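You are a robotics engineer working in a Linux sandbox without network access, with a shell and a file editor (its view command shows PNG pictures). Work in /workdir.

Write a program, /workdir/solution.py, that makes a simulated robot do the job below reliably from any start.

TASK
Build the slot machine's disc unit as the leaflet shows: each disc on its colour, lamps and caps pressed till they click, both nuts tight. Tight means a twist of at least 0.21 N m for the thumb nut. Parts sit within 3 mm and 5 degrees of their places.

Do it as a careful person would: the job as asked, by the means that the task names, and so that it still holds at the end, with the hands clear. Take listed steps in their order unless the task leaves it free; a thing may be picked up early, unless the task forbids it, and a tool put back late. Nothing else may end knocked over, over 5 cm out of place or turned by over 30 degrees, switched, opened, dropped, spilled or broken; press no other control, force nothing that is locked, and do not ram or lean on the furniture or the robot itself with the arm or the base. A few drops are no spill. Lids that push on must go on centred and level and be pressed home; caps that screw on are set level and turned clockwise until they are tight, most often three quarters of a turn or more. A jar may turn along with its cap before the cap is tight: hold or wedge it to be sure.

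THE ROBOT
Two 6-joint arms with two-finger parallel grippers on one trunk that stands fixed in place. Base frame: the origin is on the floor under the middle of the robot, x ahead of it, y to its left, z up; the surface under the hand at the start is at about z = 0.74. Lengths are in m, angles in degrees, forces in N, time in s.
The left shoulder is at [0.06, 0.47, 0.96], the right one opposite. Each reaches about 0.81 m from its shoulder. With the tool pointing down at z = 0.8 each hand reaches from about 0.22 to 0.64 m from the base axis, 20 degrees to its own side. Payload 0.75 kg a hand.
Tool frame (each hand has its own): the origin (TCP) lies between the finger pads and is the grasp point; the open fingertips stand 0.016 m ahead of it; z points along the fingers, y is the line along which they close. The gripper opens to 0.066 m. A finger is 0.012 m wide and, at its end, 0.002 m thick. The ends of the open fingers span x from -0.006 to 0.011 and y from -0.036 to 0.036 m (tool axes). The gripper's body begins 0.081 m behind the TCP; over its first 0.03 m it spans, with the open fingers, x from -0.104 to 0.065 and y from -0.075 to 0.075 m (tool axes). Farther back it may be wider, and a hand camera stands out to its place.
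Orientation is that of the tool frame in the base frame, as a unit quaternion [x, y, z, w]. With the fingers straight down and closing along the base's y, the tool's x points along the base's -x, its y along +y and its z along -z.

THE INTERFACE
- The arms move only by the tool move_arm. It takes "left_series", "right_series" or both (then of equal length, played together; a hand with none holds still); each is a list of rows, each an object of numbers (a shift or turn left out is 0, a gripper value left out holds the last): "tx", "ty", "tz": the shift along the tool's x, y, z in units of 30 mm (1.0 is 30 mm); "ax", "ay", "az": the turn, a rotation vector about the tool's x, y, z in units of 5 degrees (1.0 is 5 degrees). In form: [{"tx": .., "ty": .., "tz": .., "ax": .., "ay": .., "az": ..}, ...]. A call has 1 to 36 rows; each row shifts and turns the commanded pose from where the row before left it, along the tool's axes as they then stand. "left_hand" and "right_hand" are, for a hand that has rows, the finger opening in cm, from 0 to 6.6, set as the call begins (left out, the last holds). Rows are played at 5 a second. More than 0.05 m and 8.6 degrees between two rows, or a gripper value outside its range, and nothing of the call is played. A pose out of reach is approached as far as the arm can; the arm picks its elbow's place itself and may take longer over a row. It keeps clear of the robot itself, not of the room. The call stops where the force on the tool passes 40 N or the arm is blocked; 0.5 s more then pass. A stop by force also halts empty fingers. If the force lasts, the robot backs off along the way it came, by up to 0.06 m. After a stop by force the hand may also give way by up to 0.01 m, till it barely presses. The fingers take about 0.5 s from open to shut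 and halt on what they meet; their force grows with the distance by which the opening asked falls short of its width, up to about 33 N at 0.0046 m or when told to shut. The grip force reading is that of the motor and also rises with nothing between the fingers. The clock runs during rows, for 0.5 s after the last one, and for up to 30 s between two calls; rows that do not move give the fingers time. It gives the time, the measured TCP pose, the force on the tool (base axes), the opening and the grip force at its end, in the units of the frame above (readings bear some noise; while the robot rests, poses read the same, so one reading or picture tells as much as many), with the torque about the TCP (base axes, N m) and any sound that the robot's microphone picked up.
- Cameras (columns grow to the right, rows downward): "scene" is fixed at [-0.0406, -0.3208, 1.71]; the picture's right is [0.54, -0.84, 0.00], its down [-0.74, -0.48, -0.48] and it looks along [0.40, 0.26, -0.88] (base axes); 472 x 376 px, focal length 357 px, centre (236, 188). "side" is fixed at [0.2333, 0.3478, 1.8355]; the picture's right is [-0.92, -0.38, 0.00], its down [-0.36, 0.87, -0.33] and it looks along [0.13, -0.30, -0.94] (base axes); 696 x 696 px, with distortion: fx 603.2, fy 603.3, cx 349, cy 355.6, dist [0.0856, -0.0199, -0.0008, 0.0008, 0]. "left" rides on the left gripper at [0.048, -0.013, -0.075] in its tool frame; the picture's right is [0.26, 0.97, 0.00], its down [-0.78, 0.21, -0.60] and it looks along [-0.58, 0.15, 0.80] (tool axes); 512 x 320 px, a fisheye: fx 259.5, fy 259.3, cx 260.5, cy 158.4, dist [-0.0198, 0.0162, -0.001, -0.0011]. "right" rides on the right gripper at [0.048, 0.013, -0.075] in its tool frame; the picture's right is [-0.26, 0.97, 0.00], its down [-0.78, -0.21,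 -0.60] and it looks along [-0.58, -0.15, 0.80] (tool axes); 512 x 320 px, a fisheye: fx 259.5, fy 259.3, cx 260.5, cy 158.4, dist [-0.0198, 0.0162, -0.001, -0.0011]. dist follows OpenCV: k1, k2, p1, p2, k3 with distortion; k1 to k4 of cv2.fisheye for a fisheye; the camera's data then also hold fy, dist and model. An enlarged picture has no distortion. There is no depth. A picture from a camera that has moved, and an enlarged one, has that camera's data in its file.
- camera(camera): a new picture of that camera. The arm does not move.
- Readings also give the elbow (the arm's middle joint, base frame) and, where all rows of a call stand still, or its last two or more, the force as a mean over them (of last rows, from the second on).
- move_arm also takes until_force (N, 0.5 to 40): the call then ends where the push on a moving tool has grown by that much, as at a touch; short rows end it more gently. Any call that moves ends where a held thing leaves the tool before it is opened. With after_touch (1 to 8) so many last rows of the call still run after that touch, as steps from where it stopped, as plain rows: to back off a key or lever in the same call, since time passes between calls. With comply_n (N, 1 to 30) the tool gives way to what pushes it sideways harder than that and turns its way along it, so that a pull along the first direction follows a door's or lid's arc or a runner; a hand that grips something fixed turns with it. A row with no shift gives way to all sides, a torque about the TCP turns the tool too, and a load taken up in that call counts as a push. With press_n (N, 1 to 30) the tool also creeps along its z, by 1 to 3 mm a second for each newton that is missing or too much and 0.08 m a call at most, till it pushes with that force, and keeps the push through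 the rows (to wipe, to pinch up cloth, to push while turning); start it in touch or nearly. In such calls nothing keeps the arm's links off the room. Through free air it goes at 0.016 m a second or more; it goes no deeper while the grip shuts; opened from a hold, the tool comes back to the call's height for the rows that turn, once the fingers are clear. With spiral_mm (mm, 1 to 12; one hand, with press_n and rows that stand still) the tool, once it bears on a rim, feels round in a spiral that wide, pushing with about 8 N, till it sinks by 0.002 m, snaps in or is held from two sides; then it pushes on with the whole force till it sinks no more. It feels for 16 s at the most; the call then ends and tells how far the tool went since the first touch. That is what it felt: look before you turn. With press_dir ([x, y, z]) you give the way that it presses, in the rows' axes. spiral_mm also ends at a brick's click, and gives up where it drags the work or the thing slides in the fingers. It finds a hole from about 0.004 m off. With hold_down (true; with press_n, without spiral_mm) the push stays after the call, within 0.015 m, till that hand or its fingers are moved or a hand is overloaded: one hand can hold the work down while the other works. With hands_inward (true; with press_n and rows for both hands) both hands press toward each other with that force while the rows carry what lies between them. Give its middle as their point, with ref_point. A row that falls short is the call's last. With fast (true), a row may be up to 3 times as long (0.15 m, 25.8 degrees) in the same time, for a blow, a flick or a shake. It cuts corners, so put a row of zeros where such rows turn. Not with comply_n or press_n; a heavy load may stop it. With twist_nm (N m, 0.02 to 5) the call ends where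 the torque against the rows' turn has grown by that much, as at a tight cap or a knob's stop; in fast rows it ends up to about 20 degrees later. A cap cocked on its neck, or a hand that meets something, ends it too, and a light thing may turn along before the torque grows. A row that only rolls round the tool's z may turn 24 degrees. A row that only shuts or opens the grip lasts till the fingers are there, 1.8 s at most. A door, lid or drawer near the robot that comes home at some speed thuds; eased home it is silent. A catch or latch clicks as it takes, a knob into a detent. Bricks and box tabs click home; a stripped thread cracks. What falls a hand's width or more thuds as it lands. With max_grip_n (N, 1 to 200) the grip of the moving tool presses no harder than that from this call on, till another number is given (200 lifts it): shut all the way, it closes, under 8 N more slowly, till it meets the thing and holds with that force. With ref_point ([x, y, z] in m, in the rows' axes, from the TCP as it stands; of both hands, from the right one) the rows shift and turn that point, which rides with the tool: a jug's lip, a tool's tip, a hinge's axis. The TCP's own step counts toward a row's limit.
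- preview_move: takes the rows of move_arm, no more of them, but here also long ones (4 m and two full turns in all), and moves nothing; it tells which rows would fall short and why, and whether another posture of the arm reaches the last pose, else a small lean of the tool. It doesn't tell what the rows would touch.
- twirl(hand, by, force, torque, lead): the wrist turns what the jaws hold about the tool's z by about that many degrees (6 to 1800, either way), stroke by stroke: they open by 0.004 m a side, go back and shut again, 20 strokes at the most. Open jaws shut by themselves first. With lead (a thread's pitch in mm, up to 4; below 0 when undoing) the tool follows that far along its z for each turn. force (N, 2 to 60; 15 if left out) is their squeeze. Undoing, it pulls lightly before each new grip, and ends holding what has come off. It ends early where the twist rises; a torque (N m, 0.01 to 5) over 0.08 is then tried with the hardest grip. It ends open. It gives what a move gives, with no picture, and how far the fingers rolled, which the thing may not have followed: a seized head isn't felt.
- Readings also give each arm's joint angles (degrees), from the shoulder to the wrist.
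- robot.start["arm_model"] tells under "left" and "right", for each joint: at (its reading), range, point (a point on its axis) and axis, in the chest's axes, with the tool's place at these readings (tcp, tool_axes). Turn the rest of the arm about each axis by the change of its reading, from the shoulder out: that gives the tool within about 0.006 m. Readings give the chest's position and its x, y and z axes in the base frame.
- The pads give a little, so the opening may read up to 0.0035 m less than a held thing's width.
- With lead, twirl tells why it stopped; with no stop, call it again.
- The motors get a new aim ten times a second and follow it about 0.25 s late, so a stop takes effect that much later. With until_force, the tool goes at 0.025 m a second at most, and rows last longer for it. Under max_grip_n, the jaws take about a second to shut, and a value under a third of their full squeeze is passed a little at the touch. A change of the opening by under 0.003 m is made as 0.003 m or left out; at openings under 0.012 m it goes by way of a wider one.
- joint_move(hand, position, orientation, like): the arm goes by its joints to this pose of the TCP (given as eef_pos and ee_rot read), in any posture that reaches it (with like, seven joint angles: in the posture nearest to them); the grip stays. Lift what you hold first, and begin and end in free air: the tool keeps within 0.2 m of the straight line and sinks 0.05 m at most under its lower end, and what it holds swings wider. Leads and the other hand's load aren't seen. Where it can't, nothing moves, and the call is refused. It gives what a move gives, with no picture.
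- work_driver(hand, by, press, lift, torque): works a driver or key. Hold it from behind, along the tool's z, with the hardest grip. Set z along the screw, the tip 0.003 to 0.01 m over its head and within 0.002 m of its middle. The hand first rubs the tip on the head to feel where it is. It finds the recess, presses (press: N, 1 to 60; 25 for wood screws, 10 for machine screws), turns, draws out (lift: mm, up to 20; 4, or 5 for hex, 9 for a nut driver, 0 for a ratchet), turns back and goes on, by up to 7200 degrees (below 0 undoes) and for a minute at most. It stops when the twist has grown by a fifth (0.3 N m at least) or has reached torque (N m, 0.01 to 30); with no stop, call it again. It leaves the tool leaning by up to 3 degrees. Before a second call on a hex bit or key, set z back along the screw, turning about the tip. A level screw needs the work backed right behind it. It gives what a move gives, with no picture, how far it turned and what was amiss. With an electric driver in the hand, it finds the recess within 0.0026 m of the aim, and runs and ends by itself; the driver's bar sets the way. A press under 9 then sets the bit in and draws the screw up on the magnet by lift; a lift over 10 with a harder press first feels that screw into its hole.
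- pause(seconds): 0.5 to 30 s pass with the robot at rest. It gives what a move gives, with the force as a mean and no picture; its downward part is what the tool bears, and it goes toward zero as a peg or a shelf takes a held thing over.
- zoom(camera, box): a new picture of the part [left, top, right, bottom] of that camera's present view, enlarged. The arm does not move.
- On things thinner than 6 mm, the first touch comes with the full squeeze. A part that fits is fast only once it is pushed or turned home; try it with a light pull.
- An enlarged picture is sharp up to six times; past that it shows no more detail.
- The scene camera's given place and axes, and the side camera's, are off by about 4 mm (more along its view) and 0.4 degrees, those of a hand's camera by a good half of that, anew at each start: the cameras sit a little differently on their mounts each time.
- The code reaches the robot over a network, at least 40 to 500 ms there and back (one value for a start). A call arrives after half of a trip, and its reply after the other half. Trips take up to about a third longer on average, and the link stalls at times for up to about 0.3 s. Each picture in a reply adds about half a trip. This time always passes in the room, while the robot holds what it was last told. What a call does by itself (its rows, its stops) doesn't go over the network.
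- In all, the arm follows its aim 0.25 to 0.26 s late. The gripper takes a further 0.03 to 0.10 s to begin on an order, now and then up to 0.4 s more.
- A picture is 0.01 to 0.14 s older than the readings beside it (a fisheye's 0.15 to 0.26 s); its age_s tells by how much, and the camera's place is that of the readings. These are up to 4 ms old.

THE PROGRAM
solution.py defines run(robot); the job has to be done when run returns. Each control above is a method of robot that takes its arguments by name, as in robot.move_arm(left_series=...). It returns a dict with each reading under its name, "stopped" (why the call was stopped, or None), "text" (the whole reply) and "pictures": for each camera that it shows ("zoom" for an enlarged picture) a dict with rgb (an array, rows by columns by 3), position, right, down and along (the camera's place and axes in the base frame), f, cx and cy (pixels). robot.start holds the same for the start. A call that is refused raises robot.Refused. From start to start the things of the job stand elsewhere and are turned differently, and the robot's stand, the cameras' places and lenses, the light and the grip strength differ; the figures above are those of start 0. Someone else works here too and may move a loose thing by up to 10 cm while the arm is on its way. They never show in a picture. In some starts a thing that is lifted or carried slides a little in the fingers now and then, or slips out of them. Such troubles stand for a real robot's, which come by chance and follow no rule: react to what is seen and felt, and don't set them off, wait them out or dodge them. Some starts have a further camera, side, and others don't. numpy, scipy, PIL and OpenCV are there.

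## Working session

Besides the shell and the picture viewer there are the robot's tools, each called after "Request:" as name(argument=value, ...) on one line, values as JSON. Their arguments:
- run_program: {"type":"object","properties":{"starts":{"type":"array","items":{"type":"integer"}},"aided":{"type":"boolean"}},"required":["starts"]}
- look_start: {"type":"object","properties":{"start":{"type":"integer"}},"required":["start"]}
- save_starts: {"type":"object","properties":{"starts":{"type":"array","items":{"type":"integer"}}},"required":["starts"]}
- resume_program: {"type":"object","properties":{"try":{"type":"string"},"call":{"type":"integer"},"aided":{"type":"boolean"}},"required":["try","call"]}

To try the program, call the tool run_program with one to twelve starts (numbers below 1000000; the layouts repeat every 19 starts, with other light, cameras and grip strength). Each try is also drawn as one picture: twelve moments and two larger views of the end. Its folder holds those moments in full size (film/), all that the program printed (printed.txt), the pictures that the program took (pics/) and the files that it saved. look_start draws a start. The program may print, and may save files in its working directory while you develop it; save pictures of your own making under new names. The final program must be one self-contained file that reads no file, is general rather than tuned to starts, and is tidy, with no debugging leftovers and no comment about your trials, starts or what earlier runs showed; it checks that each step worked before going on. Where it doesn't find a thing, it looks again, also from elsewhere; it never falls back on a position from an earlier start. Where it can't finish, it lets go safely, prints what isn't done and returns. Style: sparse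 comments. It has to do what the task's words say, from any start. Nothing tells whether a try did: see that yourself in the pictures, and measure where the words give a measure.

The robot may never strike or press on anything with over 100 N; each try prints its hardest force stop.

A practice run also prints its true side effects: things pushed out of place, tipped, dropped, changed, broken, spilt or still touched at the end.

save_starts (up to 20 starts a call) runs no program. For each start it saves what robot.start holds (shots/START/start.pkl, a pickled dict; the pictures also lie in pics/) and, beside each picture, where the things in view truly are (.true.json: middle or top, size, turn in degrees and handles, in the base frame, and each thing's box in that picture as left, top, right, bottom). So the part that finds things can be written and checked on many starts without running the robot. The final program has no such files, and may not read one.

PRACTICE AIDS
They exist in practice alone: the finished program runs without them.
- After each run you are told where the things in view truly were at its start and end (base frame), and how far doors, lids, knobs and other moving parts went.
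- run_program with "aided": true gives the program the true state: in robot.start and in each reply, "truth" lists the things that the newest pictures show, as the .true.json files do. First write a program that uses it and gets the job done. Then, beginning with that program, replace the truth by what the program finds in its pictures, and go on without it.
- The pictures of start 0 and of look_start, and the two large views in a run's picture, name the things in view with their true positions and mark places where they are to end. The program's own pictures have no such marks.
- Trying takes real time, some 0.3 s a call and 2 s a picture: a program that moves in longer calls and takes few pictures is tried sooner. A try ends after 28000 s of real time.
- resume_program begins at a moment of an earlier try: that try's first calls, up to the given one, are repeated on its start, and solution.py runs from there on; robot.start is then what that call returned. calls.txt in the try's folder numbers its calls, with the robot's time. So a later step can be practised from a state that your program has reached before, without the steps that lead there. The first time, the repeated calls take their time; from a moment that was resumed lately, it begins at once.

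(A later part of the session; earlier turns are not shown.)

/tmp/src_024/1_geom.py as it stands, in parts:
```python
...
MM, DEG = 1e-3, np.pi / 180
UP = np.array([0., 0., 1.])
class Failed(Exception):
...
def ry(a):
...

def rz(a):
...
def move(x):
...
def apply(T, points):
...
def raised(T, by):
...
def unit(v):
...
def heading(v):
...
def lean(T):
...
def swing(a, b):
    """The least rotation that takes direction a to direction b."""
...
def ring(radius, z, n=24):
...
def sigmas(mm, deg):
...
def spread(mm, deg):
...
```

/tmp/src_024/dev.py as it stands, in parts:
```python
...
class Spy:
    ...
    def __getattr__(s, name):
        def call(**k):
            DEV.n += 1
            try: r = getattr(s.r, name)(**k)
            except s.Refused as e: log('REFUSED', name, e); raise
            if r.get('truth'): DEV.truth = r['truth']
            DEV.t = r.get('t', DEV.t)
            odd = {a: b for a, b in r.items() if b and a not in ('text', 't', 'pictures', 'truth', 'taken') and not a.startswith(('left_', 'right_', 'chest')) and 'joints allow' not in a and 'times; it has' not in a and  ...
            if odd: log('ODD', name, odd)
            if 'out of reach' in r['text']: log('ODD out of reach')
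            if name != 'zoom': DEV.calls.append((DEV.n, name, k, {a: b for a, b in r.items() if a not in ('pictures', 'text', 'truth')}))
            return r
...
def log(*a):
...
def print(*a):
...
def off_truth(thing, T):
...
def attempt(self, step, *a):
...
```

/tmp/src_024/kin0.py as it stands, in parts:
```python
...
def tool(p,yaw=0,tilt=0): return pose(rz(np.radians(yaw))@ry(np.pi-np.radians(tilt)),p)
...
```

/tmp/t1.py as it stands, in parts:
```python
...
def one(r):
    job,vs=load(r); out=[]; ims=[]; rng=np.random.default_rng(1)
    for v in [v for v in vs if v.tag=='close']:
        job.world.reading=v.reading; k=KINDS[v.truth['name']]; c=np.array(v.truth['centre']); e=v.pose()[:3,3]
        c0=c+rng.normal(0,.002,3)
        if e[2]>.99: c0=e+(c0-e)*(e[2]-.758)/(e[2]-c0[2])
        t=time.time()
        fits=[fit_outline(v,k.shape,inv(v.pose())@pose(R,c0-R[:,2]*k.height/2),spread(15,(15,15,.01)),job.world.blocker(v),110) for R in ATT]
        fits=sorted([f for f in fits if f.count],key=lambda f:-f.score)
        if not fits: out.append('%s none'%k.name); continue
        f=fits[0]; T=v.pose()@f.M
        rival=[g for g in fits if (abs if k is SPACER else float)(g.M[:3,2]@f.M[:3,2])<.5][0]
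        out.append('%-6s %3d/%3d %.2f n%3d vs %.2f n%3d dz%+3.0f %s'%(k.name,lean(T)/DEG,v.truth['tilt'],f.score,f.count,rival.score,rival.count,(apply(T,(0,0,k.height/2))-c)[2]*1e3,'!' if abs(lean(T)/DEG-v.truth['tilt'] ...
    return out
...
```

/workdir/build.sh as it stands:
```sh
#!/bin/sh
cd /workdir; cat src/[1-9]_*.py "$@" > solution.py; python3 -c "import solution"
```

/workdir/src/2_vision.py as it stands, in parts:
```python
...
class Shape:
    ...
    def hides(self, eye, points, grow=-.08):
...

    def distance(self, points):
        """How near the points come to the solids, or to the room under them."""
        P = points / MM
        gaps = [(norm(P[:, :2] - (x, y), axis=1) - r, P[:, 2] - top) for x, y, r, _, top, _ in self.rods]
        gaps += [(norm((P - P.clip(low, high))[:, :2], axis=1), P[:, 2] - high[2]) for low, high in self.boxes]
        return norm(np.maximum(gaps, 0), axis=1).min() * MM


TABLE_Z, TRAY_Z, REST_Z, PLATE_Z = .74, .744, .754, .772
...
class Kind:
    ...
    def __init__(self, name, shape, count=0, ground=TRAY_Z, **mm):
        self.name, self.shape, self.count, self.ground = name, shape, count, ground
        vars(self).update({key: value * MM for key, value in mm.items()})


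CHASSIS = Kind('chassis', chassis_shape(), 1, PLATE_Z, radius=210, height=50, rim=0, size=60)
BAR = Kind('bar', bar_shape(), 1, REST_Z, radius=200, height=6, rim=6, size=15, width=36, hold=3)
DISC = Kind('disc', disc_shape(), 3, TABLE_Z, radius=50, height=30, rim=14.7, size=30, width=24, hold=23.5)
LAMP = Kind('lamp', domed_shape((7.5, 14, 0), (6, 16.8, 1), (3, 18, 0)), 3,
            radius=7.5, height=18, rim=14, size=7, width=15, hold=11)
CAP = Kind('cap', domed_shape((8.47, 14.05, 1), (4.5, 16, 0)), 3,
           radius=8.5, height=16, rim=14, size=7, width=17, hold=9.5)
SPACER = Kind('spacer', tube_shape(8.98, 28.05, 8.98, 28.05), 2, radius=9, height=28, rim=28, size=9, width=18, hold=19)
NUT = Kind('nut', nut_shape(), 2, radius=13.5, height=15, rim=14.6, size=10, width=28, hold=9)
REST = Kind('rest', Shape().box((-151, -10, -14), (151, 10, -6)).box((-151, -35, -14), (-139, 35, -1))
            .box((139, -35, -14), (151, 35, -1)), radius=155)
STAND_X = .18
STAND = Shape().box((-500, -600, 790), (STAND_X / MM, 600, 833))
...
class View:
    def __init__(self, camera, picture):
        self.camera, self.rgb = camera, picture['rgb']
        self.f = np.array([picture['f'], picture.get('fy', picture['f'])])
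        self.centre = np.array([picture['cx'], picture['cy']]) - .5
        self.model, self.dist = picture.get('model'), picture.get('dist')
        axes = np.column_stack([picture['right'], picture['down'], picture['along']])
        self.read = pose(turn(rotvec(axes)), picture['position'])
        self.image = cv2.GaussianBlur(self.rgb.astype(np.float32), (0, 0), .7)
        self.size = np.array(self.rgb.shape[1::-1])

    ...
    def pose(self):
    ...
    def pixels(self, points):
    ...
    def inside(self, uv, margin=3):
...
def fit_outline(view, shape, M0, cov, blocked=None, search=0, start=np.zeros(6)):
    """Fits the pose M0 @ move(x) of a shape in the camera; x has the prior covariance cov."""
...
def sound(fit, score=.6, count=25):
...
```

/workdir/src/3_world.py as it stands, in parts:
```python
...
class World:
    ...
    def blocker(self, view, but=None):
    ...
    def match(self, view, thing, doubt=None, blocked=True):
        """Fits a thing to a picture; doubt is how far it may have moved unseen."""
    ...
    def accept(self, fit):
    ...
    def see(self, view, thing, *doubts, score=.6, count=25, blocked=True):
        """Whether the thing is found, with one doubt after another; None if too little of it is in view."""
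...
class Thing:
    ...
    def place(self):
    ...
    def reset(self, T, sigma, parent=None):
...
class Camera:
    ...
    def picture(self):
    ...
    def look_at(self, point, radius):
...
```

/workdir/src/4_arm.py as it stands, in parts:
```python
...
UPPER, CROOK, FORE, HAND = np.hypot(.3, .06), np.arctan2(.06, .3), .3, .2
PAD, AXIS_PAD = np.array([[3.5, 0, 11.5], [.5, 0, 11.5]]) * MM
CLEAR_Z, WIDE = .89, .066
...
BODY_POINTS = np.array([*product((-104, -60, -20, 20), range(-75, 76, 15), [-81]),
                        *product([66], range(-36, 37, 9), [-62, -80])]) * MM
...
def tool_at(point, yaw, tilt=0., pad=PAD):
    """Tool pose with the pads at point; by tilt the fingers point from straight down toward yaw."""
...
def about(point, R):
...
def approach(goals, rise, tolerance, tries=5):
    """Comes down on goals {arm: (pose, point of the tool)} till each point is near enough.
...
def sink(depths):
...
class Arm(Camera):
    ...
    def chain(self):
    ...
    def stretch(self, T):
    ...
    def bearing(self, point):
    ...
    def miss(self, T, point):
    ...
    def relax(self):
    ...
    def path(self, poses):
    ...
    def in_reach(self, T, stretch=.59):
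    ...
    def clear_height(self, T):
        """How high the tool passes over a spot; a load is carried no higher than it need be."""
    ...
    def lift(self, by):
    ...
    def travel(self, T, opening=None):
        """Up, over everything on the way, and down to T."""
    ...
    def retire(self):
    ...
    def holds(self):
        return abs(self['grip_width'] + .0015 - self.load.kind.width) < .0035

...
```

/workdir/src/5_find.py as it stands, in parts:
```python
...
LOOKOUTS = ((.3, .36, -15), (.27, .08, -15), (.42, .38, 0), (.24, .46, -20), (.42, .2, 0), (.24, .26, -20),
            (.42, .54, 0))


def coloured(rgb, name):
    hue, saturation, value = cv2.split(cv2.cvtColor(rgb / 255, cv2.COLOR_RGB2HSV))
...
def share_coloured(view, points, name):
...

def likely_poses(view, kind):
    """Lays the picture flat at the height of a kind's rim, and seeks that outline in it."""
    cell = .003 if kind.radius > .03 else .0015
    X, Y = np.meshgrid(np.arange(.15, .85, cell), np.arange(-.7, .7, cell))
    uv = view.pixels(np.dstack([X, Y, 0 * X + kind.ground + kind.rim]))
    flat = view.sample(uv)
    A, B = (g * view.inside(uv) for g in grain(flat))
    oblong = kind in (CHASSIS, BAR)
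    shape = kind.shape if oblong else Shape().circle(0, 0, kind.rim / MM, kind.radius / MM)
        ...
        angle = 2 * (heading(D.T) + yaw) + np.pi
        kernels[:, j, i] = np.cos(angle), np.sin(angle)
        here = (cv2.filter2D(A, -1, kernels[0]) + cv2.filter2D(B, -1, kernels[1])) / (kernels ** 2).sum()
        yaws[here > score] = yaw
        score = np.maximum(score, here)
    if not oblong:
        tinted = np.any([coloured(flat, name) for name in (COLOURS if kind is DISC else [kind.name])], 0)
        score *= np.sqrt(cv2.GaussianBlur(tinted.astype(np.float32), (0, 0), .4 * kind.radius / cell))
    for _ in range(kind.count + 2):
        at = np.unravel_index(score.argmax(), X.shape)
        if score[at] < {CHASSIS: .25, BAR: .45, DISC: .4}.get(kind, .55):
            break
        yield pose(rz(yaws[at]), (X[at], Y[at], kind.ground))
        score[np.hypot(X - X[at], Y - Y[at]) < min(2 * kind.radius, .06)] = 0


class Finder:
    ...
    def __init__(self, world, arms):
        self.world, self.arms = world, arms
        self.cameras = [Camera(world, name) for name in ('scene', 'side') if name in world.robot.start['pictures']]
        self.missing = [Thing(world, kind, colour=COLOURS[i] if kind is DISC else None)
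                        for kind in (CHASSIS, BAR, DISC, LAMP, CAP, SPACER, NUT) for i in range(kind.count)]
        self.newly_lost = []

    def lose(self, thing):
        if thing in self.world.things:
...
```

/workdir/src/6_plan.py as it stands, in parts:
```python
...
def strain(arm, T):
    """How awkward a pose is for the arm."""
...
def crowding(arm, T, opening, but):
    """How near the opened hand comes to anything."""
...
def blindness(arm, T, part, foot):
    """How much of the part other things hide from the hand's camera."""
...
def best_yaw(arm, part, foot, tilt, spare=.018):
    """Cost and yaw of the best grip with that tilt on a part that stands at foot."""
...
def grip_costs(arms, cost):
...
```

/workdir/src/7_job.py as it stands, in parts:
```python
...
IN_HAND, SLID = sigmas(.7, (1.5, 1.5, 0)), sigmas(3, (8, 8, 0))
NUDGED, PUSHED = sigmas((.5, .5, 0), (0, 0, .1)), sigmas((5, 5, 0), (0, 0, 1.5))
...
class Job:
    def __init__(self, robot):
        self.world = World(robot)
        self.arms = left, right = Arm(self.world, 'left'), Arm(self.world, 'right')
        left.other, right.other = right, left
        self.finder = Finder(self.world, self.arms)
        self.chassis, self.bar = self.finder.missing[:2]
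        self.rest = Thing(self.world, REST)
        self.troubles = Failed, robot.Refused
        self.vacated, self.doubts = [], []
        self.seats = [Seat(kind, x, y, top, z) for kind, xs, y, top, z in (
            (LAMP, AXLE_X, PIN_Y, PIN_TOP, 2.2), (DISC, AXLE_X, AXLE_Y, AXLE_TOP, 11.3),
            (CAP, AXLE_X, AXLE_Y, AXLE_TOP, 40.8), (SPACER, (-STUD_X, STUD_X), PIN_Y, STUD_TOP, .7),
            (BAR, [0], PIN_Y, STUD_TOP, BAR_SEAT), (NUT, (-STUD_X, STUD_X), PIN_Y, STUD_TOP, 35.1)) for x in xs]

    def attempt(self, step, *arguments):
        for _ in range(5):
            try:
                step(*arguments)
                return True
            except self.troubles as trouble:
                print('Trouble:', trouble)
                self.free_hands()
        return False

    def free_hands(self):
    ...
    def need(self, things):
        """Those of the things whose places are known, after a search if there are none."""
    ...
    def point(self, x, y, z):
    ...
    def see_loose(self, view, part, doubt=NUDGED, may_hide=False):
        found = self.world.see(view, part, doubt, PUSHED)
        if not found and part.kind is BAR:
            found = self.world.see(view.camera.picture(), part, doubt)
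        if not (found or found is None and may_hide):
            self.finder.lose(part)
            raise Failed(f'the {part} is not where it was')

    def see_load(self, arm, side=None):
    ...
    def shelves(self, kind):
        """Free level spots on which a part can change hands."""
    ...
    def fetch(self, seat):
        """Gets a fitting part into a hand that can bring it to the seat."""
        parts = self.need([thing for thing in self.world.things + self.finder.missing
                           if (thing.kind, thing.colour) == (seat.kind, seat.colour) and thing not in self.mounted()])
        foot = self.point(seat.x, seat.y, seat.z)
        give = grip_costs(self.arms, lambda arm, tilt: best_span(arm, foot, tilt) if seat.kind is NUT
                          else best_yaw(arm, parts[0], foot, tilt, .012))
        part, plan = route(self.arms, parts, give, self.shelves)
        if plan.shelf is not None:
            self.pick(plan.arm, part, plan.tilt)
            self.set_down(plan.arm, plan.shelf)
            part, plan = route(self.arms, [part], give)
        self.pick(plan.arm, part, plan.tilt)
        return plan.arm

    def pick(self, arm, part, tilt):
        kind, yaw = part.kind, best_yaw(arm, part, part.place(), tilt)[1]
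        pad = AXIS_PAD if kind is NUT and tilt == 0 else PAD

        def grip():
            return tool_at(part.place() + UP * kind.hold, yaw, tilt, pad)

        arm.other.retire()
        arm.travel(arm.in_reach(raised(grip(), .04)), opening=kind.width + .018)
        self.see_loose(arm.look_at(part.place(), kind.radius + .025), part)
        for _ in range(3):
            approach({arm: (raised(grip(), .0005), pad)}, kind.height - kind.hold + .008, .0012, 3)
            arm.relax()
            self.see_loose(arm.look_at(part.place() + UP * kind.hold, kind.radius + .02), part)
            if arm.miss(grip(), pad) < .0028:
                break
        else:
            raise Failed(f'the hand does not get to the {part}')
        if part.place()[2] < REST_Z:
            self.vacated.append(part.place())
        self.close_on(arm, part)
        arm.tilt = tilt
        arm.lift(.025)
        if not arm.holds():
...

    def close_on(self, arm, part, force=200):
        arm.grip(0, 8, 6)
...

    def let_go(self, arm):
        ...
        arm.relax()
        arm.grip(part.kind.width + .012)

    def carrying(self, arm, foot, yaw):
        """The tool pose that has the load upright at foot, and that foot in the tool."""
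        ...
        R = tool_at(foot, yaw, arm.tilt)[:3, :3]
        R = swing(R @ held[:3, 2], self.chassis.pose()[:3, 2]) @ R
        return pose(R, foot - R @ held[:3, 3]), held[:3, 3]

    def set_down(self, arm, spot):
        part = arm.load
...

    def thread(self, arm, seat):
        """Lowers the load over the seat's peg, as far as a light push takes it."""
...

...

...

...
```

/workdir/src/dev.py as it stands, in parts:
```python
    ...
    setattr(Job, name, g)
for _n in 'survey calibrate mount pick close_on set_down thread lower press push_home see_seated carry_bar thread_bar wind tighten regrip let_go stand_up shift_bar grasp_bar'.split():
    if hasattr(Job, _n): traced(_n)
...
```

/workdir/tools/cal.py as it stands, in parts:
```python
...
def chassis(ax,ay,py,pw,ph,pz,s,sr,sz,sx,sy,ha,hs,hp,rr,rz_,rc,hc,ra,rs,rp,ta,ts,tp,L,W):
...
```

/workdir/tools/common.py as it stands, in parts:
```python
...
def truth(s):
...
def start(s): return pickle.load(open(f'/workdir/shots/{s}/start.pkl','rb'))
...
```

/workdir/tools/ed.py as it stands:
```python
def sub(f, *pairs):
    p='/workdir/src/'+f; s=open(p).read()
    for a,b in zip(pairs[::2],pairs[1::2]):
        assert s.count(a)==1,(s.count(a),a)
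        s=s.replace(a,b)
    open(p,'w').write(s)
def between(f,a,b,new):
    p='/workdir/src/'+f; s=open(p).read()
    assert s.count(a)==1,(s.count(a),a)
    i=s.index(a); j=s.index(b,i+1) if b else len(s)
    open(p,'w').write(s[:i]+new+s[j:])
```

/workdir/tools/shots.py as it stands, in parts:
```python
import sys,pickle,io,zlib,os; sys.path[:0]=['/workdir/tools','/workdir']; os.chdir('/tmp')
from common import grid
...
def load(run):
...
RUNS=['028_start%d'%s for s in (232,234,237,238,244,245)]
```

View /workdir/start0/pics/000_side.png

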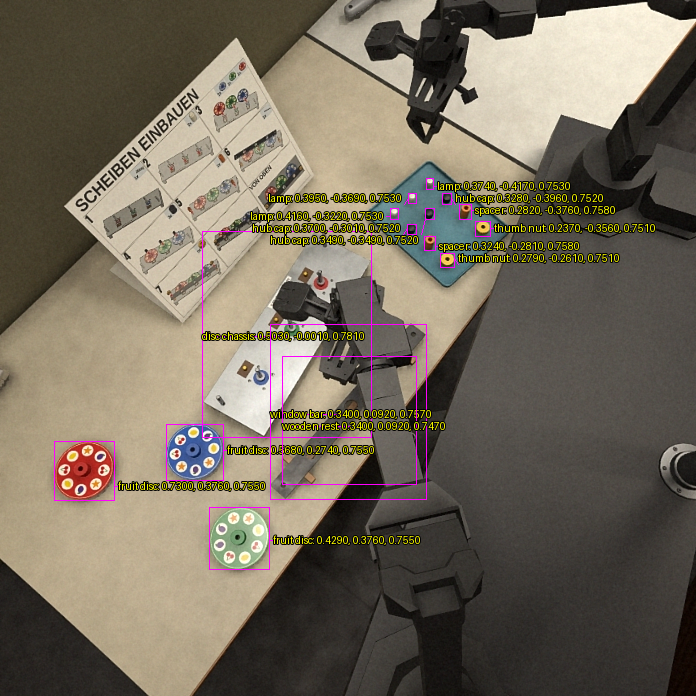

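```bash
cd /workdir && python3 - <<'E'
import sys; sys.path.insert(0,'tools')
from ed import *
sub('2_vision.py',"(8.47, 14.05, 1), (4.5, 16, 0)","(8.47, 14.1, 1), (4.9, 16.1, 0)")
E
./build.sh src/dev.py
sed -i 's/key=lambda f:-f.score)/key=lambda f:-(2*f.count-f.total))/' /tmp/t1.py; time python3 /tmp/t1.py; python3 - <<'E'
import json,glob
t=json.load(open(sorted(glob.glob('/workdir/shots/0/pics/*side.true.json'))[0]))
t=t['things'] if isinstance(t,dict) else t
for a in t:
    if a['name'] not in('lamp','hub cap','spacer','thumb nut','fruit disc'): print({k:v for k,v in a.items() if k!='box'})
E
```

```text
{'name': 'disc chassis', 'centre': [0.503, -0.001, 0.781], 'size': [0.4, 0.13, 0.083], 'yaw': 83.0, 'tilt': 0, 'foot_top_z': [0.74, 0.823]}
{'name': 'window bar', 'centre': [0.34, 0.092, 0.757], 'size': [0.4, 0.036, 0.006], 'yaw': -107.0, 'tilt': 0, 'foot_top_z': [0.754, 0.76]}
{'name': 'wooden rest', 'centre': [0.34, 0.092, 0.747], 'size': [0.302, 0.07, 0.014], 'yaw': -107.0, 'tilt': 0, 'foot_top_z': [0.74, 0.754]}multiprocessing.pool.RemoteTraceback: 
"""
Traceback (most recent call last):
  File "/tmp/t1.py", line 18, in one
    rival=[g for g in fits if (abs if k is SPACER else float)(g.M[:3,2]@f.M[:3,2])<.5][0]
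          ~~~~~~~~~~~~~~~~~~~~~~~~~~~~~~~~~~~~~~~~~~~~~~~~~~~~~~~~~~~~~~~~~~~~~~~~~~~~^^^
IndexError: list index out of range
"""

The above exception was the direct cause of the following exception:

Traceback (most recent call last):
  File "/tmp/t1.py", line 21, in <module>
    for o in Pool(5).map(one,[r for r in RUNS if '244' not in r]):
             ~~~~~~~~~~~^^^^^^^^^^^^^^^^^^^^^^^^^^^^^^^^^^^^^^^^^
IndexError: list index out of range

real	0m16.907s
user	0m31.385s
sys	0m0.647s
```

```bash
cd /workdir && sed -i 's/<.5\]\[0\]/<.5][:1]; rival=(rival or [f])[0]/' /tmp/t1.py; time python3 /tmp/t1.py | sed 's/  */ /g'
```

```text
disc 2/ 3 0.93 n517 vs 0.36 n 36 dz -0 | 2/ 3 0.96 n586 vs 0.40 n 36 dz -1 
disc 1/ 1 0.90 n 80 vs 0.38 n 38 dz -0 | 1/ 1 0.93 n169 vs 0.84 n 43 dz -1 
spacer 90/ 90 0.94 n134 vs 0.43 n 50 dz +1 | 92/ 90 0.92 n125 vs 0.37 n 61 dz +0 
spacer 89/ 90 0.90 n128 vs 0.43 n 53 dz +0 | 89/ 90 1.00 n137 vs 0.39 n 62 dz +0 
lamp 0/ 0 0.99 n125 vs 0.70 n 93 dz +0 | 0/ 0 1.00 n160 vs 0.58 n104 dz -0 
cap none | 0/ 0 0.92 n125 vs 0.72 n134 dz -0 
lamp 89/ 90 1.00 n100 vs 0.54 n 76 dz +2 | 89/ 90 0.98 n118 vs 0.81 n112 dz +1 
cap 6/ 20 0.72 n 60 vs 0.49 n 74 dz -1 ! | 87/ 20 0.50 n 58 vs 0.42 n 52 dz +0 !
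lamp 89/ 90 0.97 n 92 vs 0.50 n 53 dz +1 | 89/ 90 0.99 n121 vs 0.44 n 81 dz +1 
cap none | 4/ 5 0.92 n134 vs 0.71 n138 dz -1 
nut 0/ 0 1.00 n129 vs 0.68 n129 dz -1 | 0/ 0 1.00 n138 vs 0.38 n 77 dz -0 
nut 0/ 0 0.89 n114 vs 0.64 n120 dz -1 | 0/ 0 0.87 n120 vs 0.43 n 86 dz -0 
spacer none | 89/ 90 0.97 n165 vs 0.51 n 47 dz -0 
spacer 89/ 90 0.99 n121 vs 0.48 n 55 dz +1 | 90/ 90 0.95 n164 vs 0.46 n 63 dz +0 
lamp 87/ 90 0.93 n102 vs 0.68 n 70 dz -0 | 89/ 90 0.94 n117 vs 0.72 n 99 dz +2 
cap 88/ 88 0.85 n 82 vs 0.59 n 70 dz -5 | 88/ 88 0.78 n 98 vs 0.44 n 55 dz -2 
lamp 0/ 0 0.86 n105 vs 0.53 n 73 dz +0 | 0/ 0 0.98 n159 vs 0.58 n106 dz +0 
cap none | 86/ 86 0.94 n127 vs 0.45 n 82 dz -1 
lamp none | ne
cap 179/180 0.97 n135 vs 0.96 n100 dz -0 | 179/180 0.95 n179 vs 0.92 n127 dz -0 
nut none | 0/ 0 1.00 n138 vs 0.60 n 65 dz +0 
nut 179/180 0.96 n182 vs 0.80 n103 dz +0 | 179/180 0.95 n196 vs 0.78 n108 dz +0 
disc 21/ 28 0.50 n148 vs 0.49 n 31 dz-43 | 152/ 28 0.91 n 51 vs 0.62 n 40 dz -3 !
spacer 90/ 90 1.00 n120 vs 0.47 n 57 dz +0 | 89/ 90 1.00 n137 vs 0.27 n 47 dz +0 
spacer 90/ 90 0.99 n151 vs 0.28 n 45 dz +0 | 89/ 90 0.89 n148 vs 0.21 n 38 dz -1 
lamp 89/ 90 0.93 n 87 vs 0.56 n 76 dz +1 | 89/ 90 0.97 n124 vs 0.33 n 60 dz +1 
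cap none | 0/ 0 0.97 n130 vs 0.69 n133 dz -1 
lamp 90/ 90 0.97 n 98 vs 0.63 n 87 dz +1 | 89/ 90 0.97 n121 vs 0.47 n 77 dz +1 
cap 88/ 88 0.93 n114 vs 0.58 n 63 dz -2 | 88/ 88 0.90 n166 vs 0.71 n 87 dz -1 
lamp none | 89/ 90 0.96 n159 vs 0.54 n 67 dz +0 
cap 89/ 90 0.95 n 96 vs 0.60 n 71 dz -0 | 89/ 90 0.88 n104 vs 0.51 n 78 dz +0 
nut none | 179/180 0.97 n199 vs 0.53 n 73 dz -1 
nut none | 0/ 0 1.00 n138 vs 0.40 n 80 dz -1 
disc 2/ 21 0.75 n436 vs 0.32 n 30 dz -0 ! | 86/ 21 0.45 n 28 vs 0.36 n 32 dz+16 !
spacer none | 91/ 90 0.33 n 45 vs 0.26 n 31 dz +1 
spacer 87/ 90 0.96 n110 vs 0.47 n 56 dz -0 | 90/ 90 1.00 n174 vs 0.28 n 48 dz +1 
lamp none | 90/ 90 0.94 n116 vs 0.53 n 90 dz +0 
cap none | 87/ 88 0.96 n119 vs 0.49 n 87 dz -0 
lamp 179/180 0.99 n137 vs 0.50 n 59 dz +0 | 179/180 0.99 n180 vs 0.53 n 85 dz +0 
cap none | 0/ 0 0.92 n130 vs 0.67 n129 dz -1 
lamp 95/ 96 0.97 n 94 vs 0.71 n 66 dz +2 | 95/ 96 0.93 n165 vs 0.59 n 73 dz +0 
cap 89/ 90 0.95 n 94 vs 0.62 n 69 dz -1 | 89/ 90 0.90 n111 vs 0.58 n 78 dz -0 
nut 0/ 0 0.99 n133 vs 0.62 n 13 dz -1 | 0/ 0 0.93 n128 vs 0.21 n 20 dz -1 
nut 0/ 0 1.00 n125 vs 0.70 n129 dz -0 | 0/ 0 0.99 n137 vs 0.46 n 94 dz -0 
spacer 17/ 90 0.24 n 25 vs 0.24 n 25 dz-15 ! | 87/ 90 0.33 n 50 vs 0.26 n 31 dz -2 
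spacer 88/ 90 0.45 n 14 vs 0.42 n 51 dz-20 | 89/ 90 1.00 n170 vs 0.37 n 51 dz -0 
lamp 89/ 90 0.88 n117 vs 0.98 n 99 dz +2 | 89/ 90 0.92 n159 vs 0.58 n 66 dz +1 
cap 89/ 88 0.92 n 93 vs 0.57 n 61 dz -3 | 88/ 88 0.85 n157 vs 0.68 n 83 dz -1 
lamp none | 91/ 91 0.90 n109 vs 0.45 n 80 dz +0 
cap 92/ 90 0.87 n 87 vs 0.57 n 86 dz -3 | 91/ 90 0.91 n116 vs 0.44 n 86 dz -1 
lamp 89/ 90 0.98 n 93 vs 0.58 n 59 dz +2 | 89/ 90 0.98 n119 vs 0.44 n 79 dz +0 
cap none | 86/ 87 0.78 n145 vs 0.44 n 58 dz -1 
nut 91/ 38 0.46 n 51 vs 0.43 n 67 dz -1 ! | 8/ 38 0.28 n 44 vs 0.27 n 53 dz -1 !
nut 179/180 0.88 n169 vs 0.81 n105 dz -2 | 179/180 0.82 n168 vs 0.78 n107 dz -1 
real	0m20.499s
user	0m38.456s
sys	0m0.644s
```

```bash
cd /workdir && cat > /tmp/t3.py <<'E'
import sys; sys.path.insert(0,'/workdir/tools')
from shots import *
import inspect
from builtins import print
from multiprocessing import Pool
src=inspect.getsource(S.likely_poses).replace('kind.count + 2','25').replace("< {CHASSIS: .25, BAR: .45, DISC: .4}.get(kind, .55)","< .1").replace("yield pose(","yield score[at],pose(")
exec(src)
KINDS={'fruit disc':DISC,'lamp':LAMP,'hub cap':CAP,'spacer':SPACER,'thumb nut':NUT}
def one(r):
    job,vs=load(r); out={}
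    for v in [v for v in vs if v.tag=='near']:
        job.world.reading=v.reading; tr=v.truth['things'] if isinstance(v.truth,dict) else v.truth; bl=job.world.blocker(v); back=inv(v.pose())
        parts=[t for t in tr if t['name'] in KINDS]
        for name,k in KINDS.items():
            c=[(s,T,v.pixels(T[:3,3]+UP*k.rim)) for s,T in likely_poses(v,k)]
            c=[x for x in c if v.camera.hides(apply(back,apply(x[1],ring(k.radius,k.rim)))).mean()<=.3]
            near=lambda x,t,m=1:norm(x[2]-v.pixels(np.array(t['centre'])))<m*260*(KINDS[t['name']].radius+.006)/norm(t['centre']-v.pose()[:3,3])
            false=[x for x in c if not any(near(x,t,1.3) for t in parts)]
            for t in parts:
                p=np.array(t['centre'])
                if t['name']==name and t['tilt'] and v.inside(v.pixels(p),15) and not bl(apply(back,p[None]))[0] and norm(p-v.pose()[:3,3])<.4:
                    s=max([x[0] for x in c if near(x,t)]+[0])
                    out.setdefault(name,[]).append('%.0f:%d'%(s*100,sum(x[0]>s for x in false)))
    return out
res=Pool(2).map(one,[r for r in RUNS if '244' not in r])
for n in KINDS: print(n,*sorted(sum([o.get(n,[]) for o in res],[])))
E
time python3 /tmp/t3.py
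```

```text
fruit disc 0:0 38:0 43:0 62:0 63:0 67:0
lamp 40:12 53:1 69:0 69:0 78:0 78:0 80:0 80:0 83:0 83:0 83:0 83:0 84:0 85:0 87:0 87:0
hub cap 63:0 65:2 67:1 68:0 68:0 69:0 73:0 73:0 74:0 74:0 76:0 76:0 77:0 78:0 82:0 83:0 83:0 85:0 87:0
spacer 36:4 36:7 37:2 40:6 41:2 42:7 45:1 45:1 46:1 46:2 47:1 50:2
thumb nut 61:0 81:0 83:0 87:0 88:0 90:0
real	0m28.223s
user	0m45.514s
sys	0m1.830s
```

```bash
cd /workdir && cp -r src /tmp/src_before_recovery && python3 - <<'E'
import sys; sys.path.insert(0,'tools')
from ed import *
sub('2_vision.py',
'''    def distance(self, points):
        """How near the points come to the solids, or to the room under them."""
        P = points / MM
        gaps = [(norm(P[:, :2] - (x, y), axis=1) - r, P[:, 2] - top) for x, y, r, _, top, _ in self.rods]
''','''    def distance(self, points, floor=-np.inf):
        """How near the points come to the solids, or to the room under them."""
        P = points / MM
        gaps = [(norm(P[:, :2] - (x, y), axis=1) - r, np.abs(P[:, 2] - P[:, 2].clip(floor, top)))
                for x, y, r, _, top, _ in self.rods]
''',
'''        vars(self).update({key: value * MM for key, value in mm.items()})
''','''        vars(self).update({key: value * MM for key, value in mm.items()})

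    def middle(self, T):
        return apply(T, UP * self.height / 2)

    def foot(self, T):
        """The point under its middle that is as low as it reaches."""
        return self.middle(T) - UP * (self.height * abs(T[2, 2]) + self.width * np.sin(lean(T))) / 2
''')
sub('3_world.py',
'''    def distance(self, points):
        return self.kind.shape.distance(apply(inv(self.pose()), points))
''','''    def upright(self):
        return lean(self.pose()) < 8 * DEG

    def across(self, tool):
        """How wide it is for the fingers of a tool in that pose."""
        return self.kind.height if abs(self.pose()[:3, 2] @ tool[:3, 1]) > .7 else self.kind.width

    def distance(self, points):
        return self.kind.shape.distance(apply(inv(self.pose()), points), -np.inf if self.upright() else 0)
''')
sub('4_arm.py',
"PAD, AXIS_PAD = np.array([[3.5, 0, 11.5], [.5, 0, 11.5]]) * MM",
"PAD, AXIS_PAD, TIP_PAD = np.array([[3.5, 0, 11.5], [.5, 0, 11.5], [3.5, 0, 13.5]]) * MM",
"self.load.kind.width) < .0035","self.load.across(self.pose())) < .0035")
sub('5_find.py',
'''            (.42, .54, 0))
''','''            (.42, .54, 0))
ATTITUDES = [rz(yaw * DEG) @ ry(tip * DEG) for tip, step in ((0, 360), (25, 45), (90, 30), (155, 60), (180, 360))
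             for yaw in range(0, 360, step)]
''',
"def likely_poses(view, kind):","def likely_poses(view, kind, hints):",
'''    for _ in range(kind.count + 2):
''','''    if hints:
        score *= 1 + .7 * np.any([np.hypot(X - x, Y - y) < .2 for x, y, _ in hints], 0)
    for _ in range(10 if hints else kind.count + 2):
''')
between('5_find.py','        self.newly_lost = []\n\n    def lose',None,'''        self.newly_lost, self.last_seen = [], {}

    def lose(self, thing):
        if thing in self.world.things:
            self.world.things.remove(thing)
            self.missing.append(thing)
            self.newly_lost.append(thing)
            if thing.kind not in (CHASSIS, BAR):
                self.last_seen[thing] = thing.place()

    def gain(self, fit):
        self.world.accept(fit)
        self.missing.remove(fit.thing)
        self.last_seen.pop(fit.thing, None)
        self.world.things.append(fit.thing)

    def recover(self):
        wanted, self.newly_lost = [thing for thing in self.newly_lost if thing in self.missing], []
        if wanted:
            self.seek(wanted)

    def fixed_views(self):
        for arm in self.arms:
            arm.retire()
        for camera, y in product(self.cameras, (0, -.36, .36)):
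            yield camera.look_at(np.array([.44, y, TRAY_Z]), .32)

    def hand_views(self, lookouts):
        for (x, y, tilt), arm in product(lookouts, self.arms):
            arm.other.retire()
            arm.travel(tool_at(np.array([x, y * arm.sign, .98]), 0, tilt * DEG), opening=WIDE)
            yield arm.picture()

    def hand_over(self, point, z, spin=0):
        arm = min(self.arms, key=lambda arm: norm(point - arm.shoulder))
        arm.other.retire()
        above = np.array([max(point[0], STAND_X + .06), point[1], z])
        poses = [tool_at(above, arm.bearing(point), tilt) @ pose(rz(spin)) for tilt in np.arange(-.4, .7, .2)]
        arm.travel(arm.in_reach(min(poses, key=lambda T: (strain(arm, T), arm.stretch(T))), .575), opening=WIDE)
        return arm

    def seek(self, wanted):
        first = (self.hand_over(self.last_seen[thing], .97).picture() for thing in wanted if thing in self.last_seen)
        near, far = self.hand_views(LOOKOUTS[:3]), self.fixed_views()
        then = (far, near) if wanted[0].kind is CHASSIS else (near, far)
        for view in chain(first, *then, self.hand_views(LOOKOUTS[3:])):
            kinds = dict.fromkeys(thing.kind for thing in wanted if thing in self.missing)
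            for kind, T in [(kind, T) for kind in kinds for T in self.scan(view, kind)]:
                self.inspect(kind, T)
            if not set(wanted) & set(self.missing):
                break

    def wanted(self, kind):
        return {thing.colour: thing for thing in self.missing if thing.kind is kind}.values()

    def scan(self, view, kind):
        """Takes what stands as expected; gives the poses of what has strayed, and may have fallen over."""
        hints = [place for thing, place in self.last_seen.items() if thing.kind is kind]
        for T in likely_poses(view, kind, hints):
            top = apply(T, ring(min(kind.radius, .05), kind.rim))
            hidden = view.camera.hides(apply(inv(view.pose()), top)).mean() > .3
            if hints:
                T = pose(p=self.perch(view, top.mean(0), kind.height / 2))
            if self.wanted(kind) and not hidden and not self.taken(T, kind):
                close = view.camera.look_at(top.mean(0), kind.radius + .025)
                if not hints:
                    any(self.confirm(close, thing, T) for thing in self.wanted(kind))
                elif fit := self.sighting(close, kind, T, 25):
                    yield close.pose() @ fit.M

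    def perch(self, view, point, height):
        """Where a thing rests that is seen toward point at that height over its foot."""
        eye, zs = view.pose()[:3, 3], np.arange(TABLE_Z, .83, .002)
        ray = (point - eye) / (point - eye)[2]
        points = eye + ray * (zs[:, None] - eye[2])
        covered = sum(thing.hides(eye, points) for thing in self.world.things if thing.kind.radius > .03)
        return points[np.argmin(covered)] + (ray - UP) * height

    def taken(self, T, kind):
        return any(thing.distance(kind.middle(T)[None]) < min(.7 * kind.radius, .4 * kind.height)
                   for thing in self.world.things
                   if thing.kind not in (BAR, REST) and not (thing.parent and kind is CHASSIS))

    def plausible(self, view, thing, T):
        kind = thing.kind
        face = apply(T, ring(.75 * min(kind.radius, .012), kind.height * max(.5, T[2, 2])))
        return not self.taken(T, kind) and (
            kind in (CHASSIS, BAR) or share_coloured(view, face, thing.colour or kind.name) >= .4)

    def confirm(self, view, thing, T):
        oblong = thing.kind in (CHASSIS, BAR)
        thing.reset(T, sigmas((20, 20, .3 if thing.kind.radius > .03 else 3), (.1, .1, 2 if oblong else .01)))
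        fit = self.world.match(view, thing)
        found = (fit.score >= .65 and fit.count >= (150 if oblong else 16) and norm(fit.x[:3]) < .02
                 and self.plausible(view, thing, view.pose() @ fit.M))
        if found:
            self.gain(fit)
        return found

    def sighting(self, view, kind, T, count):
        """The fit of a wanted thing near T, in whichever way it lies there."""
        back, blocked = inv(view.pose()), self.world.blocker(view)
        fits = [fit_outline(view, kind.shape, back @ pose(R, kind.middle(T) - kind.middle(pose(R))),
                            spread(15, (15, 15, .01)), blocked, 110) for R in ATTITUDES]
        fit = max(fits, key=lambda fit: 2 * fit.count - fit.total)
        if sound(fit, .65, count):
            T = view.pose() @ fit.M
            for thing in self.wanted(kind):
                if self.plausible(view, thing, T):
                    flip = np.pi * (kind is SPACER and T[2, 2] < 0)
                    thing.reset(T @ about(UP * kind.height / 2, ry(flip)), sigmas(8, (5, 5, .01)))
                    fit = self.world.match(view, thing)
                    return sound(fit, .65, count) and fit
        return None

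    def inspect(self, kind, T):
        """What has strayed counts as found once it is seen from close by."""
        middle = kind.middle(T)
        for spin in (.7, -.7, 0):
            if self.wanted(kind) and not self.taken(T, kind):
                view = self.hand_over(middle, .865, spin).look_at(middle, kind.radius + .025)
                if fit := self.sighting(view, kind, T, 60):
                    self.gain(fit)


''')
s=open('src/6_plan.py').read().rstrip('\n')+'''


def tip_grips(arm, part, point, yaw):
    """Cost and pose of each way to have the fingertips at point, with the wrist over the near half of the table."""
    for a, tilt in product(np.arange(0, 360, 30) * DEG, np.arange(-45, 56, 5) * DEG):
        T = tool_at(point, yaw + a, tilt, TIP_PAD)
        cost, wrist = strain(arm, T), apply(T, [(0, 0, -HAND), (0, 0, -.14)])
        if (cost < np.inf and apply(T, BODY_POINTS)[:, 2].min() > TABLE_Z + .018
                and STAND.distance(wrist) > .06 and wrist[0, 0] < max(point[0], STAND_X + .3) + .01):
            yield cost + crowding(arm, T, max(part.across(T), part.kind.width) + .018, part), T


def righting(arms, part, shelves, failed):
    """The grip on a fallen part, and the way to set it down, that bring it nearest to upright."""
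    kind, axis, middle = part.kind, part.pose()[:3, 2], part.kind.middle(part.pose())
    hold = kind.hold if kind is DISC else kind.height / 2
    best = SimpleNamespace(cost=np.inf)
    for arm in arms:
        gives = [(*grip, shelf) for shelf in shelves
                 for grip in tip_grips(arm, part, shelf + UP * min(hold, kind.radius), arm.bearing(shelf))]
        if not gives:
            continue
        costs, poses, spots = map(np.array, zip(*gives))
        for cost, T in tip_grips(arm, part, apply(part.pose(), UP * hold), heading(axis)):
            held = axis @ T[:3, :3]
            if .15 < abs(held[1]) < .98 or kind is DISC and held[2] > -.8:
                continue
            ends = poses[:, :3, :3] @ held
            tipped = np.arccos(np.clip(np.abs(ends[:, 2]) if kind is SPACER else ends[:, 2], -1, 1)) / (90 * DEG)
            quarters = np.rint(tipped)
            outward = (ends * unit((spots - arm.shoulder) * (1, 1, 0))).sum(1)
            cost += blindness(arm, T, part, middle - UP * kind.height / 2)
            cost += sum(40 * (T[:3, 1] @ F[:3, 1]) ** 2 for F in failed)
            totals = cost + costs + (15 * (tipped - quarters)) ** 2 + 30 * quarters + 5 * outward
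            i = totals.argmin()
            if totals[i] < best.cost:
                best = SimpleNamespace(cost=totals[i], arm=arm, hold=hold, take=T[:3, :3], give=poses[i],
                                       shelf=spots[i])
    if best.cost == np.inf:
        raise Failed(f'there is no grip on the fallen {part}')
    return best


'''
open('src/6_plan.py','w').write(s)
sub('7_job.py',
"self.vacated, self.doubts = [], []","self.vacated, self.doubts, self.failed_grips = [], [], []",
"for _ in range(5):\n            try:","for _ in range(7):\n            try:",
"found = self.world.see(view, part, doubt, PUSHED)","found = self.world.see(view, part, doubt, PUSHED if part.upright() else SLID)",
'''        foot = self.point(seat.x, seat.y, seat.z)
        give = grip_costs(''','''        for part in parts:
            self.stand_up(part)
        foot = self.point(seat.x, seat.y, seat.z)
        give = grip_costs(''',
"arm.grip(part.kind.width + .012)\n\n    def carrying","arm.grip(part.across(arm.pose()) + .012)\n\n    def carrying")
between('7_job.py','    def pick(self','    def close_on','''    def stand_up(self, part):
        """Turns a fallen part upright, by about a quarter turn at a time."""
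        for _ in range(6):
            if part.upright():
                return
            plan = righting(self.arms, part, self.shelves(part.kind), self.failed_grips)
            self.failed_grips.append(plan.take)
            self.grasp(plan.arm, part, plan.take, TIP_PAD, plan.hold)
            self.failed_grips.clear()
            self.set_down(plan.arm, plan.shelf, plan.give)
            self.need([part])
        raise Failed(f'the {part} does not stay upright')

    def pick(self, arm, part, tilt):
        R = tool_at(part.place(), best_yaw(arm, part, part.place(), tilt)[1], tilt)[:3, :3]
        self.grasp(arm, part, R, AXIS_PAD if part.kind is NUT and tilt == 0 else PAD, part.kind.hold)

    def grasp(self, arm, part, R, pad, hold):
        kind = part.kind

        def grip():
            return pose(R, apply(part.pose(), UP * hold) - R @ pad)

        arm.other.retire()
        arm.travel(arm.in_reach(raised(grip(), .04)), opening=part.across(R) + .018)
        self.see_loose(arm.look_at(part.place(), kind.radius + .025), part)
        for _ in range(3):
            approach({arm: (raised(grip(), .0005), pad)}, kind.height - hold + .008, .0012, 3)
            arm.relax()
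            self.see_loose(arm.look_at(apply(grip(), pad), kind.radius + .02), part)
            if arm.miss(grip(), pad) < .0028:
                break
        else:
            raise Failed(f'the hand does not get to the {part}')
        if part.upright() and part.place()[2] < REST_Z:
            self.vacated.append(part.place())
        arm.tilt = -np.arcsin(R[2, 0])
        self.close_on(arm, part)
        arm.lift(.025)
        if not arm.holds():
            raise Failed(f'the {part} has slipped')

''')
between('7_job.py','    def set_down(self','    def thread(self','''    def set_down(self, arm, spot, tool=None):
        part = arm.load
        yaw = best_yaw(arm, part, spot, arm.tilt)[1]
        on_bar = spot[2] > REST_Z
        local = apply(inv(self.bar.pose()), spot)

        def over(height):
            T = self.carrying(arm, spot, yaw)[0] if tool is None else tool
            foot = part.kind.foot(T @ part.local())
            return pose(p=spot + UP * height - foot) @ T, apply(inv(T), foot)

        arm.travel(arm.in_reach(over(.025)[0]))
        view = self.see_load(arm, 320)
        if on_bar:
            self.see_loose(view, self.bar, may_hide=True)
            spot = apply(self.bar.pose(), local)
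        approach({arm: over(.003)}, .01, .002, 2)
        self.see_load(arm)
        sink({arm: part.kind.foot(part.pose())[2] - spot[2] + .002})
        self.let_go(arm)
        if part.upright():
            part.reset(pose(p=(*part.place()[:2], spot[2])), sigmas(1, (.2, .2, .01)))
        else:
            self.finder.lose(part)
        arm.lift(.04)

''')
sub('7_job.py',
'''        R = swing(R @ held[:3, 2], self.chassis.pose()[:3, 2]) @ R
''','''        if lean(R @ held[:3, :3]) < 25 * DEG:
            R = swing(R @ held[:3, 2], self.chassis.pose()[:3, 2]) @ R
''')
sub('dev.py','mount pick close_on','mount pick grasp close_on')
E
sed -i 's/hand_over(/hover(/g' src/5_find.py; ./build.sh src/dev.py; grep -h "tilt" runs/02[47]*/log.txt | grep "fit" | grep -v "chassis\|bar\|fingers" | sed 's/.*tilt [0-9.]*\///' | sort -n | uniq -c | tail -22 | tr '\n' ';' | sed 's/  */ /g'; cat tools/resume.py
```

```text
 4475 0; 286 1; 17 2; 6 3; 6 4; 1 5; 2 6; 22 180;# resume.py RUN:seat[:call] ... ; picks by the robot's time
import sys,pickle,base64
out={}
for a in sys.argv[1:]:
    run,i,*c=a.split(':'); i=int(i)
    n,b=pickle.load(open(f'/workdir/runs/{run}/checks.pkl','rb'))[i]
    if c: n=int(c[0])
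    t=float([l for l in open(f'/workdir/runs/{run}/calls.txt') if l.split()[0]==str(n)][0].split()[1])
    out[t]=(i,n,base64.b64encode(b)); print(run,'call',n,t)
open('/tmp/resume.py','w').write(f'\nRESUME = {out!r}\n')
```

```bash
cd /workdir && cat > tools/x_drop2.py <<'E'

DROPPED = set()
_thread = Job.thread
def thread(self, arm, seat):
    i = self.seats.index(seat)
    rng = np.random.default_rng(int(abs(self.world.robot.start['pictures']['scene']['position'][0]) * 1e6) + i)
    if i not in DROPPED and rng.random() < DROP_P.get(seat.kind.name, .5):
        DROPPED.add(i); part = arm.load
        here = part.place(); spot = here + (self.point(seat.x, seat.y, 0) - here) * rng.uniform(.1, .85)
        T = arm.in_reach(tool_at(spot, arm.bearing(spot), arm.tilt), .57)
        T = arm.in_reach(raised(T, arm.clear_height(T) + .005 - T[2, 3]), .57) @ move(np.r_[0, 0, 0, rng.uniform(-.3, .3, 2), 0])
        arm.travel(T); arm.grip(.05); arm.grip(0); log('DROP', part, part.place() * 1e3)
        raise Failed('test drop')
    return _thread(self, arm, seat)
Job.thread = thread
_righting = righting
def righting(arms, part, *a):
    t = time.process_time(); p = _righting(arms, part, *a); held = part.pose()[:3, 2] @ p.take
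    log('RIGHT', part, part.place() * 1e3, 'cost %.0f %s tilts %.0f %.0f y%.0f -> %.0f' % (p.cost, p.arm.name, -np.arcsin(p.take[2, 0]) / DEG, -np.arcsin(p.give[2, 0]) / DEG, abs(held[1]), np.arccos(p.give[2, :3] @ held) / DEG), p.shelf * 1e3, off_truth(part, part.pose()), 'cpu%.0f' % (time.process_time() - t))
    return p
def _run(robot):
    job = Job(robot)
    if job.attempt(job.survey):
        print('FAILED SEATS', [i for i, seat in enumerate(job.seats[:LAST]) if not job.attempt(job.mount, seat)])
    job.free_hands()
E
echo "DROP_P = {'lamp': 1}; LAST = 3" > /tmp/o.py; ./build.sh src/dev.py tools/x_drop2.py /tmp/o.py
```

```text
(no output)
```

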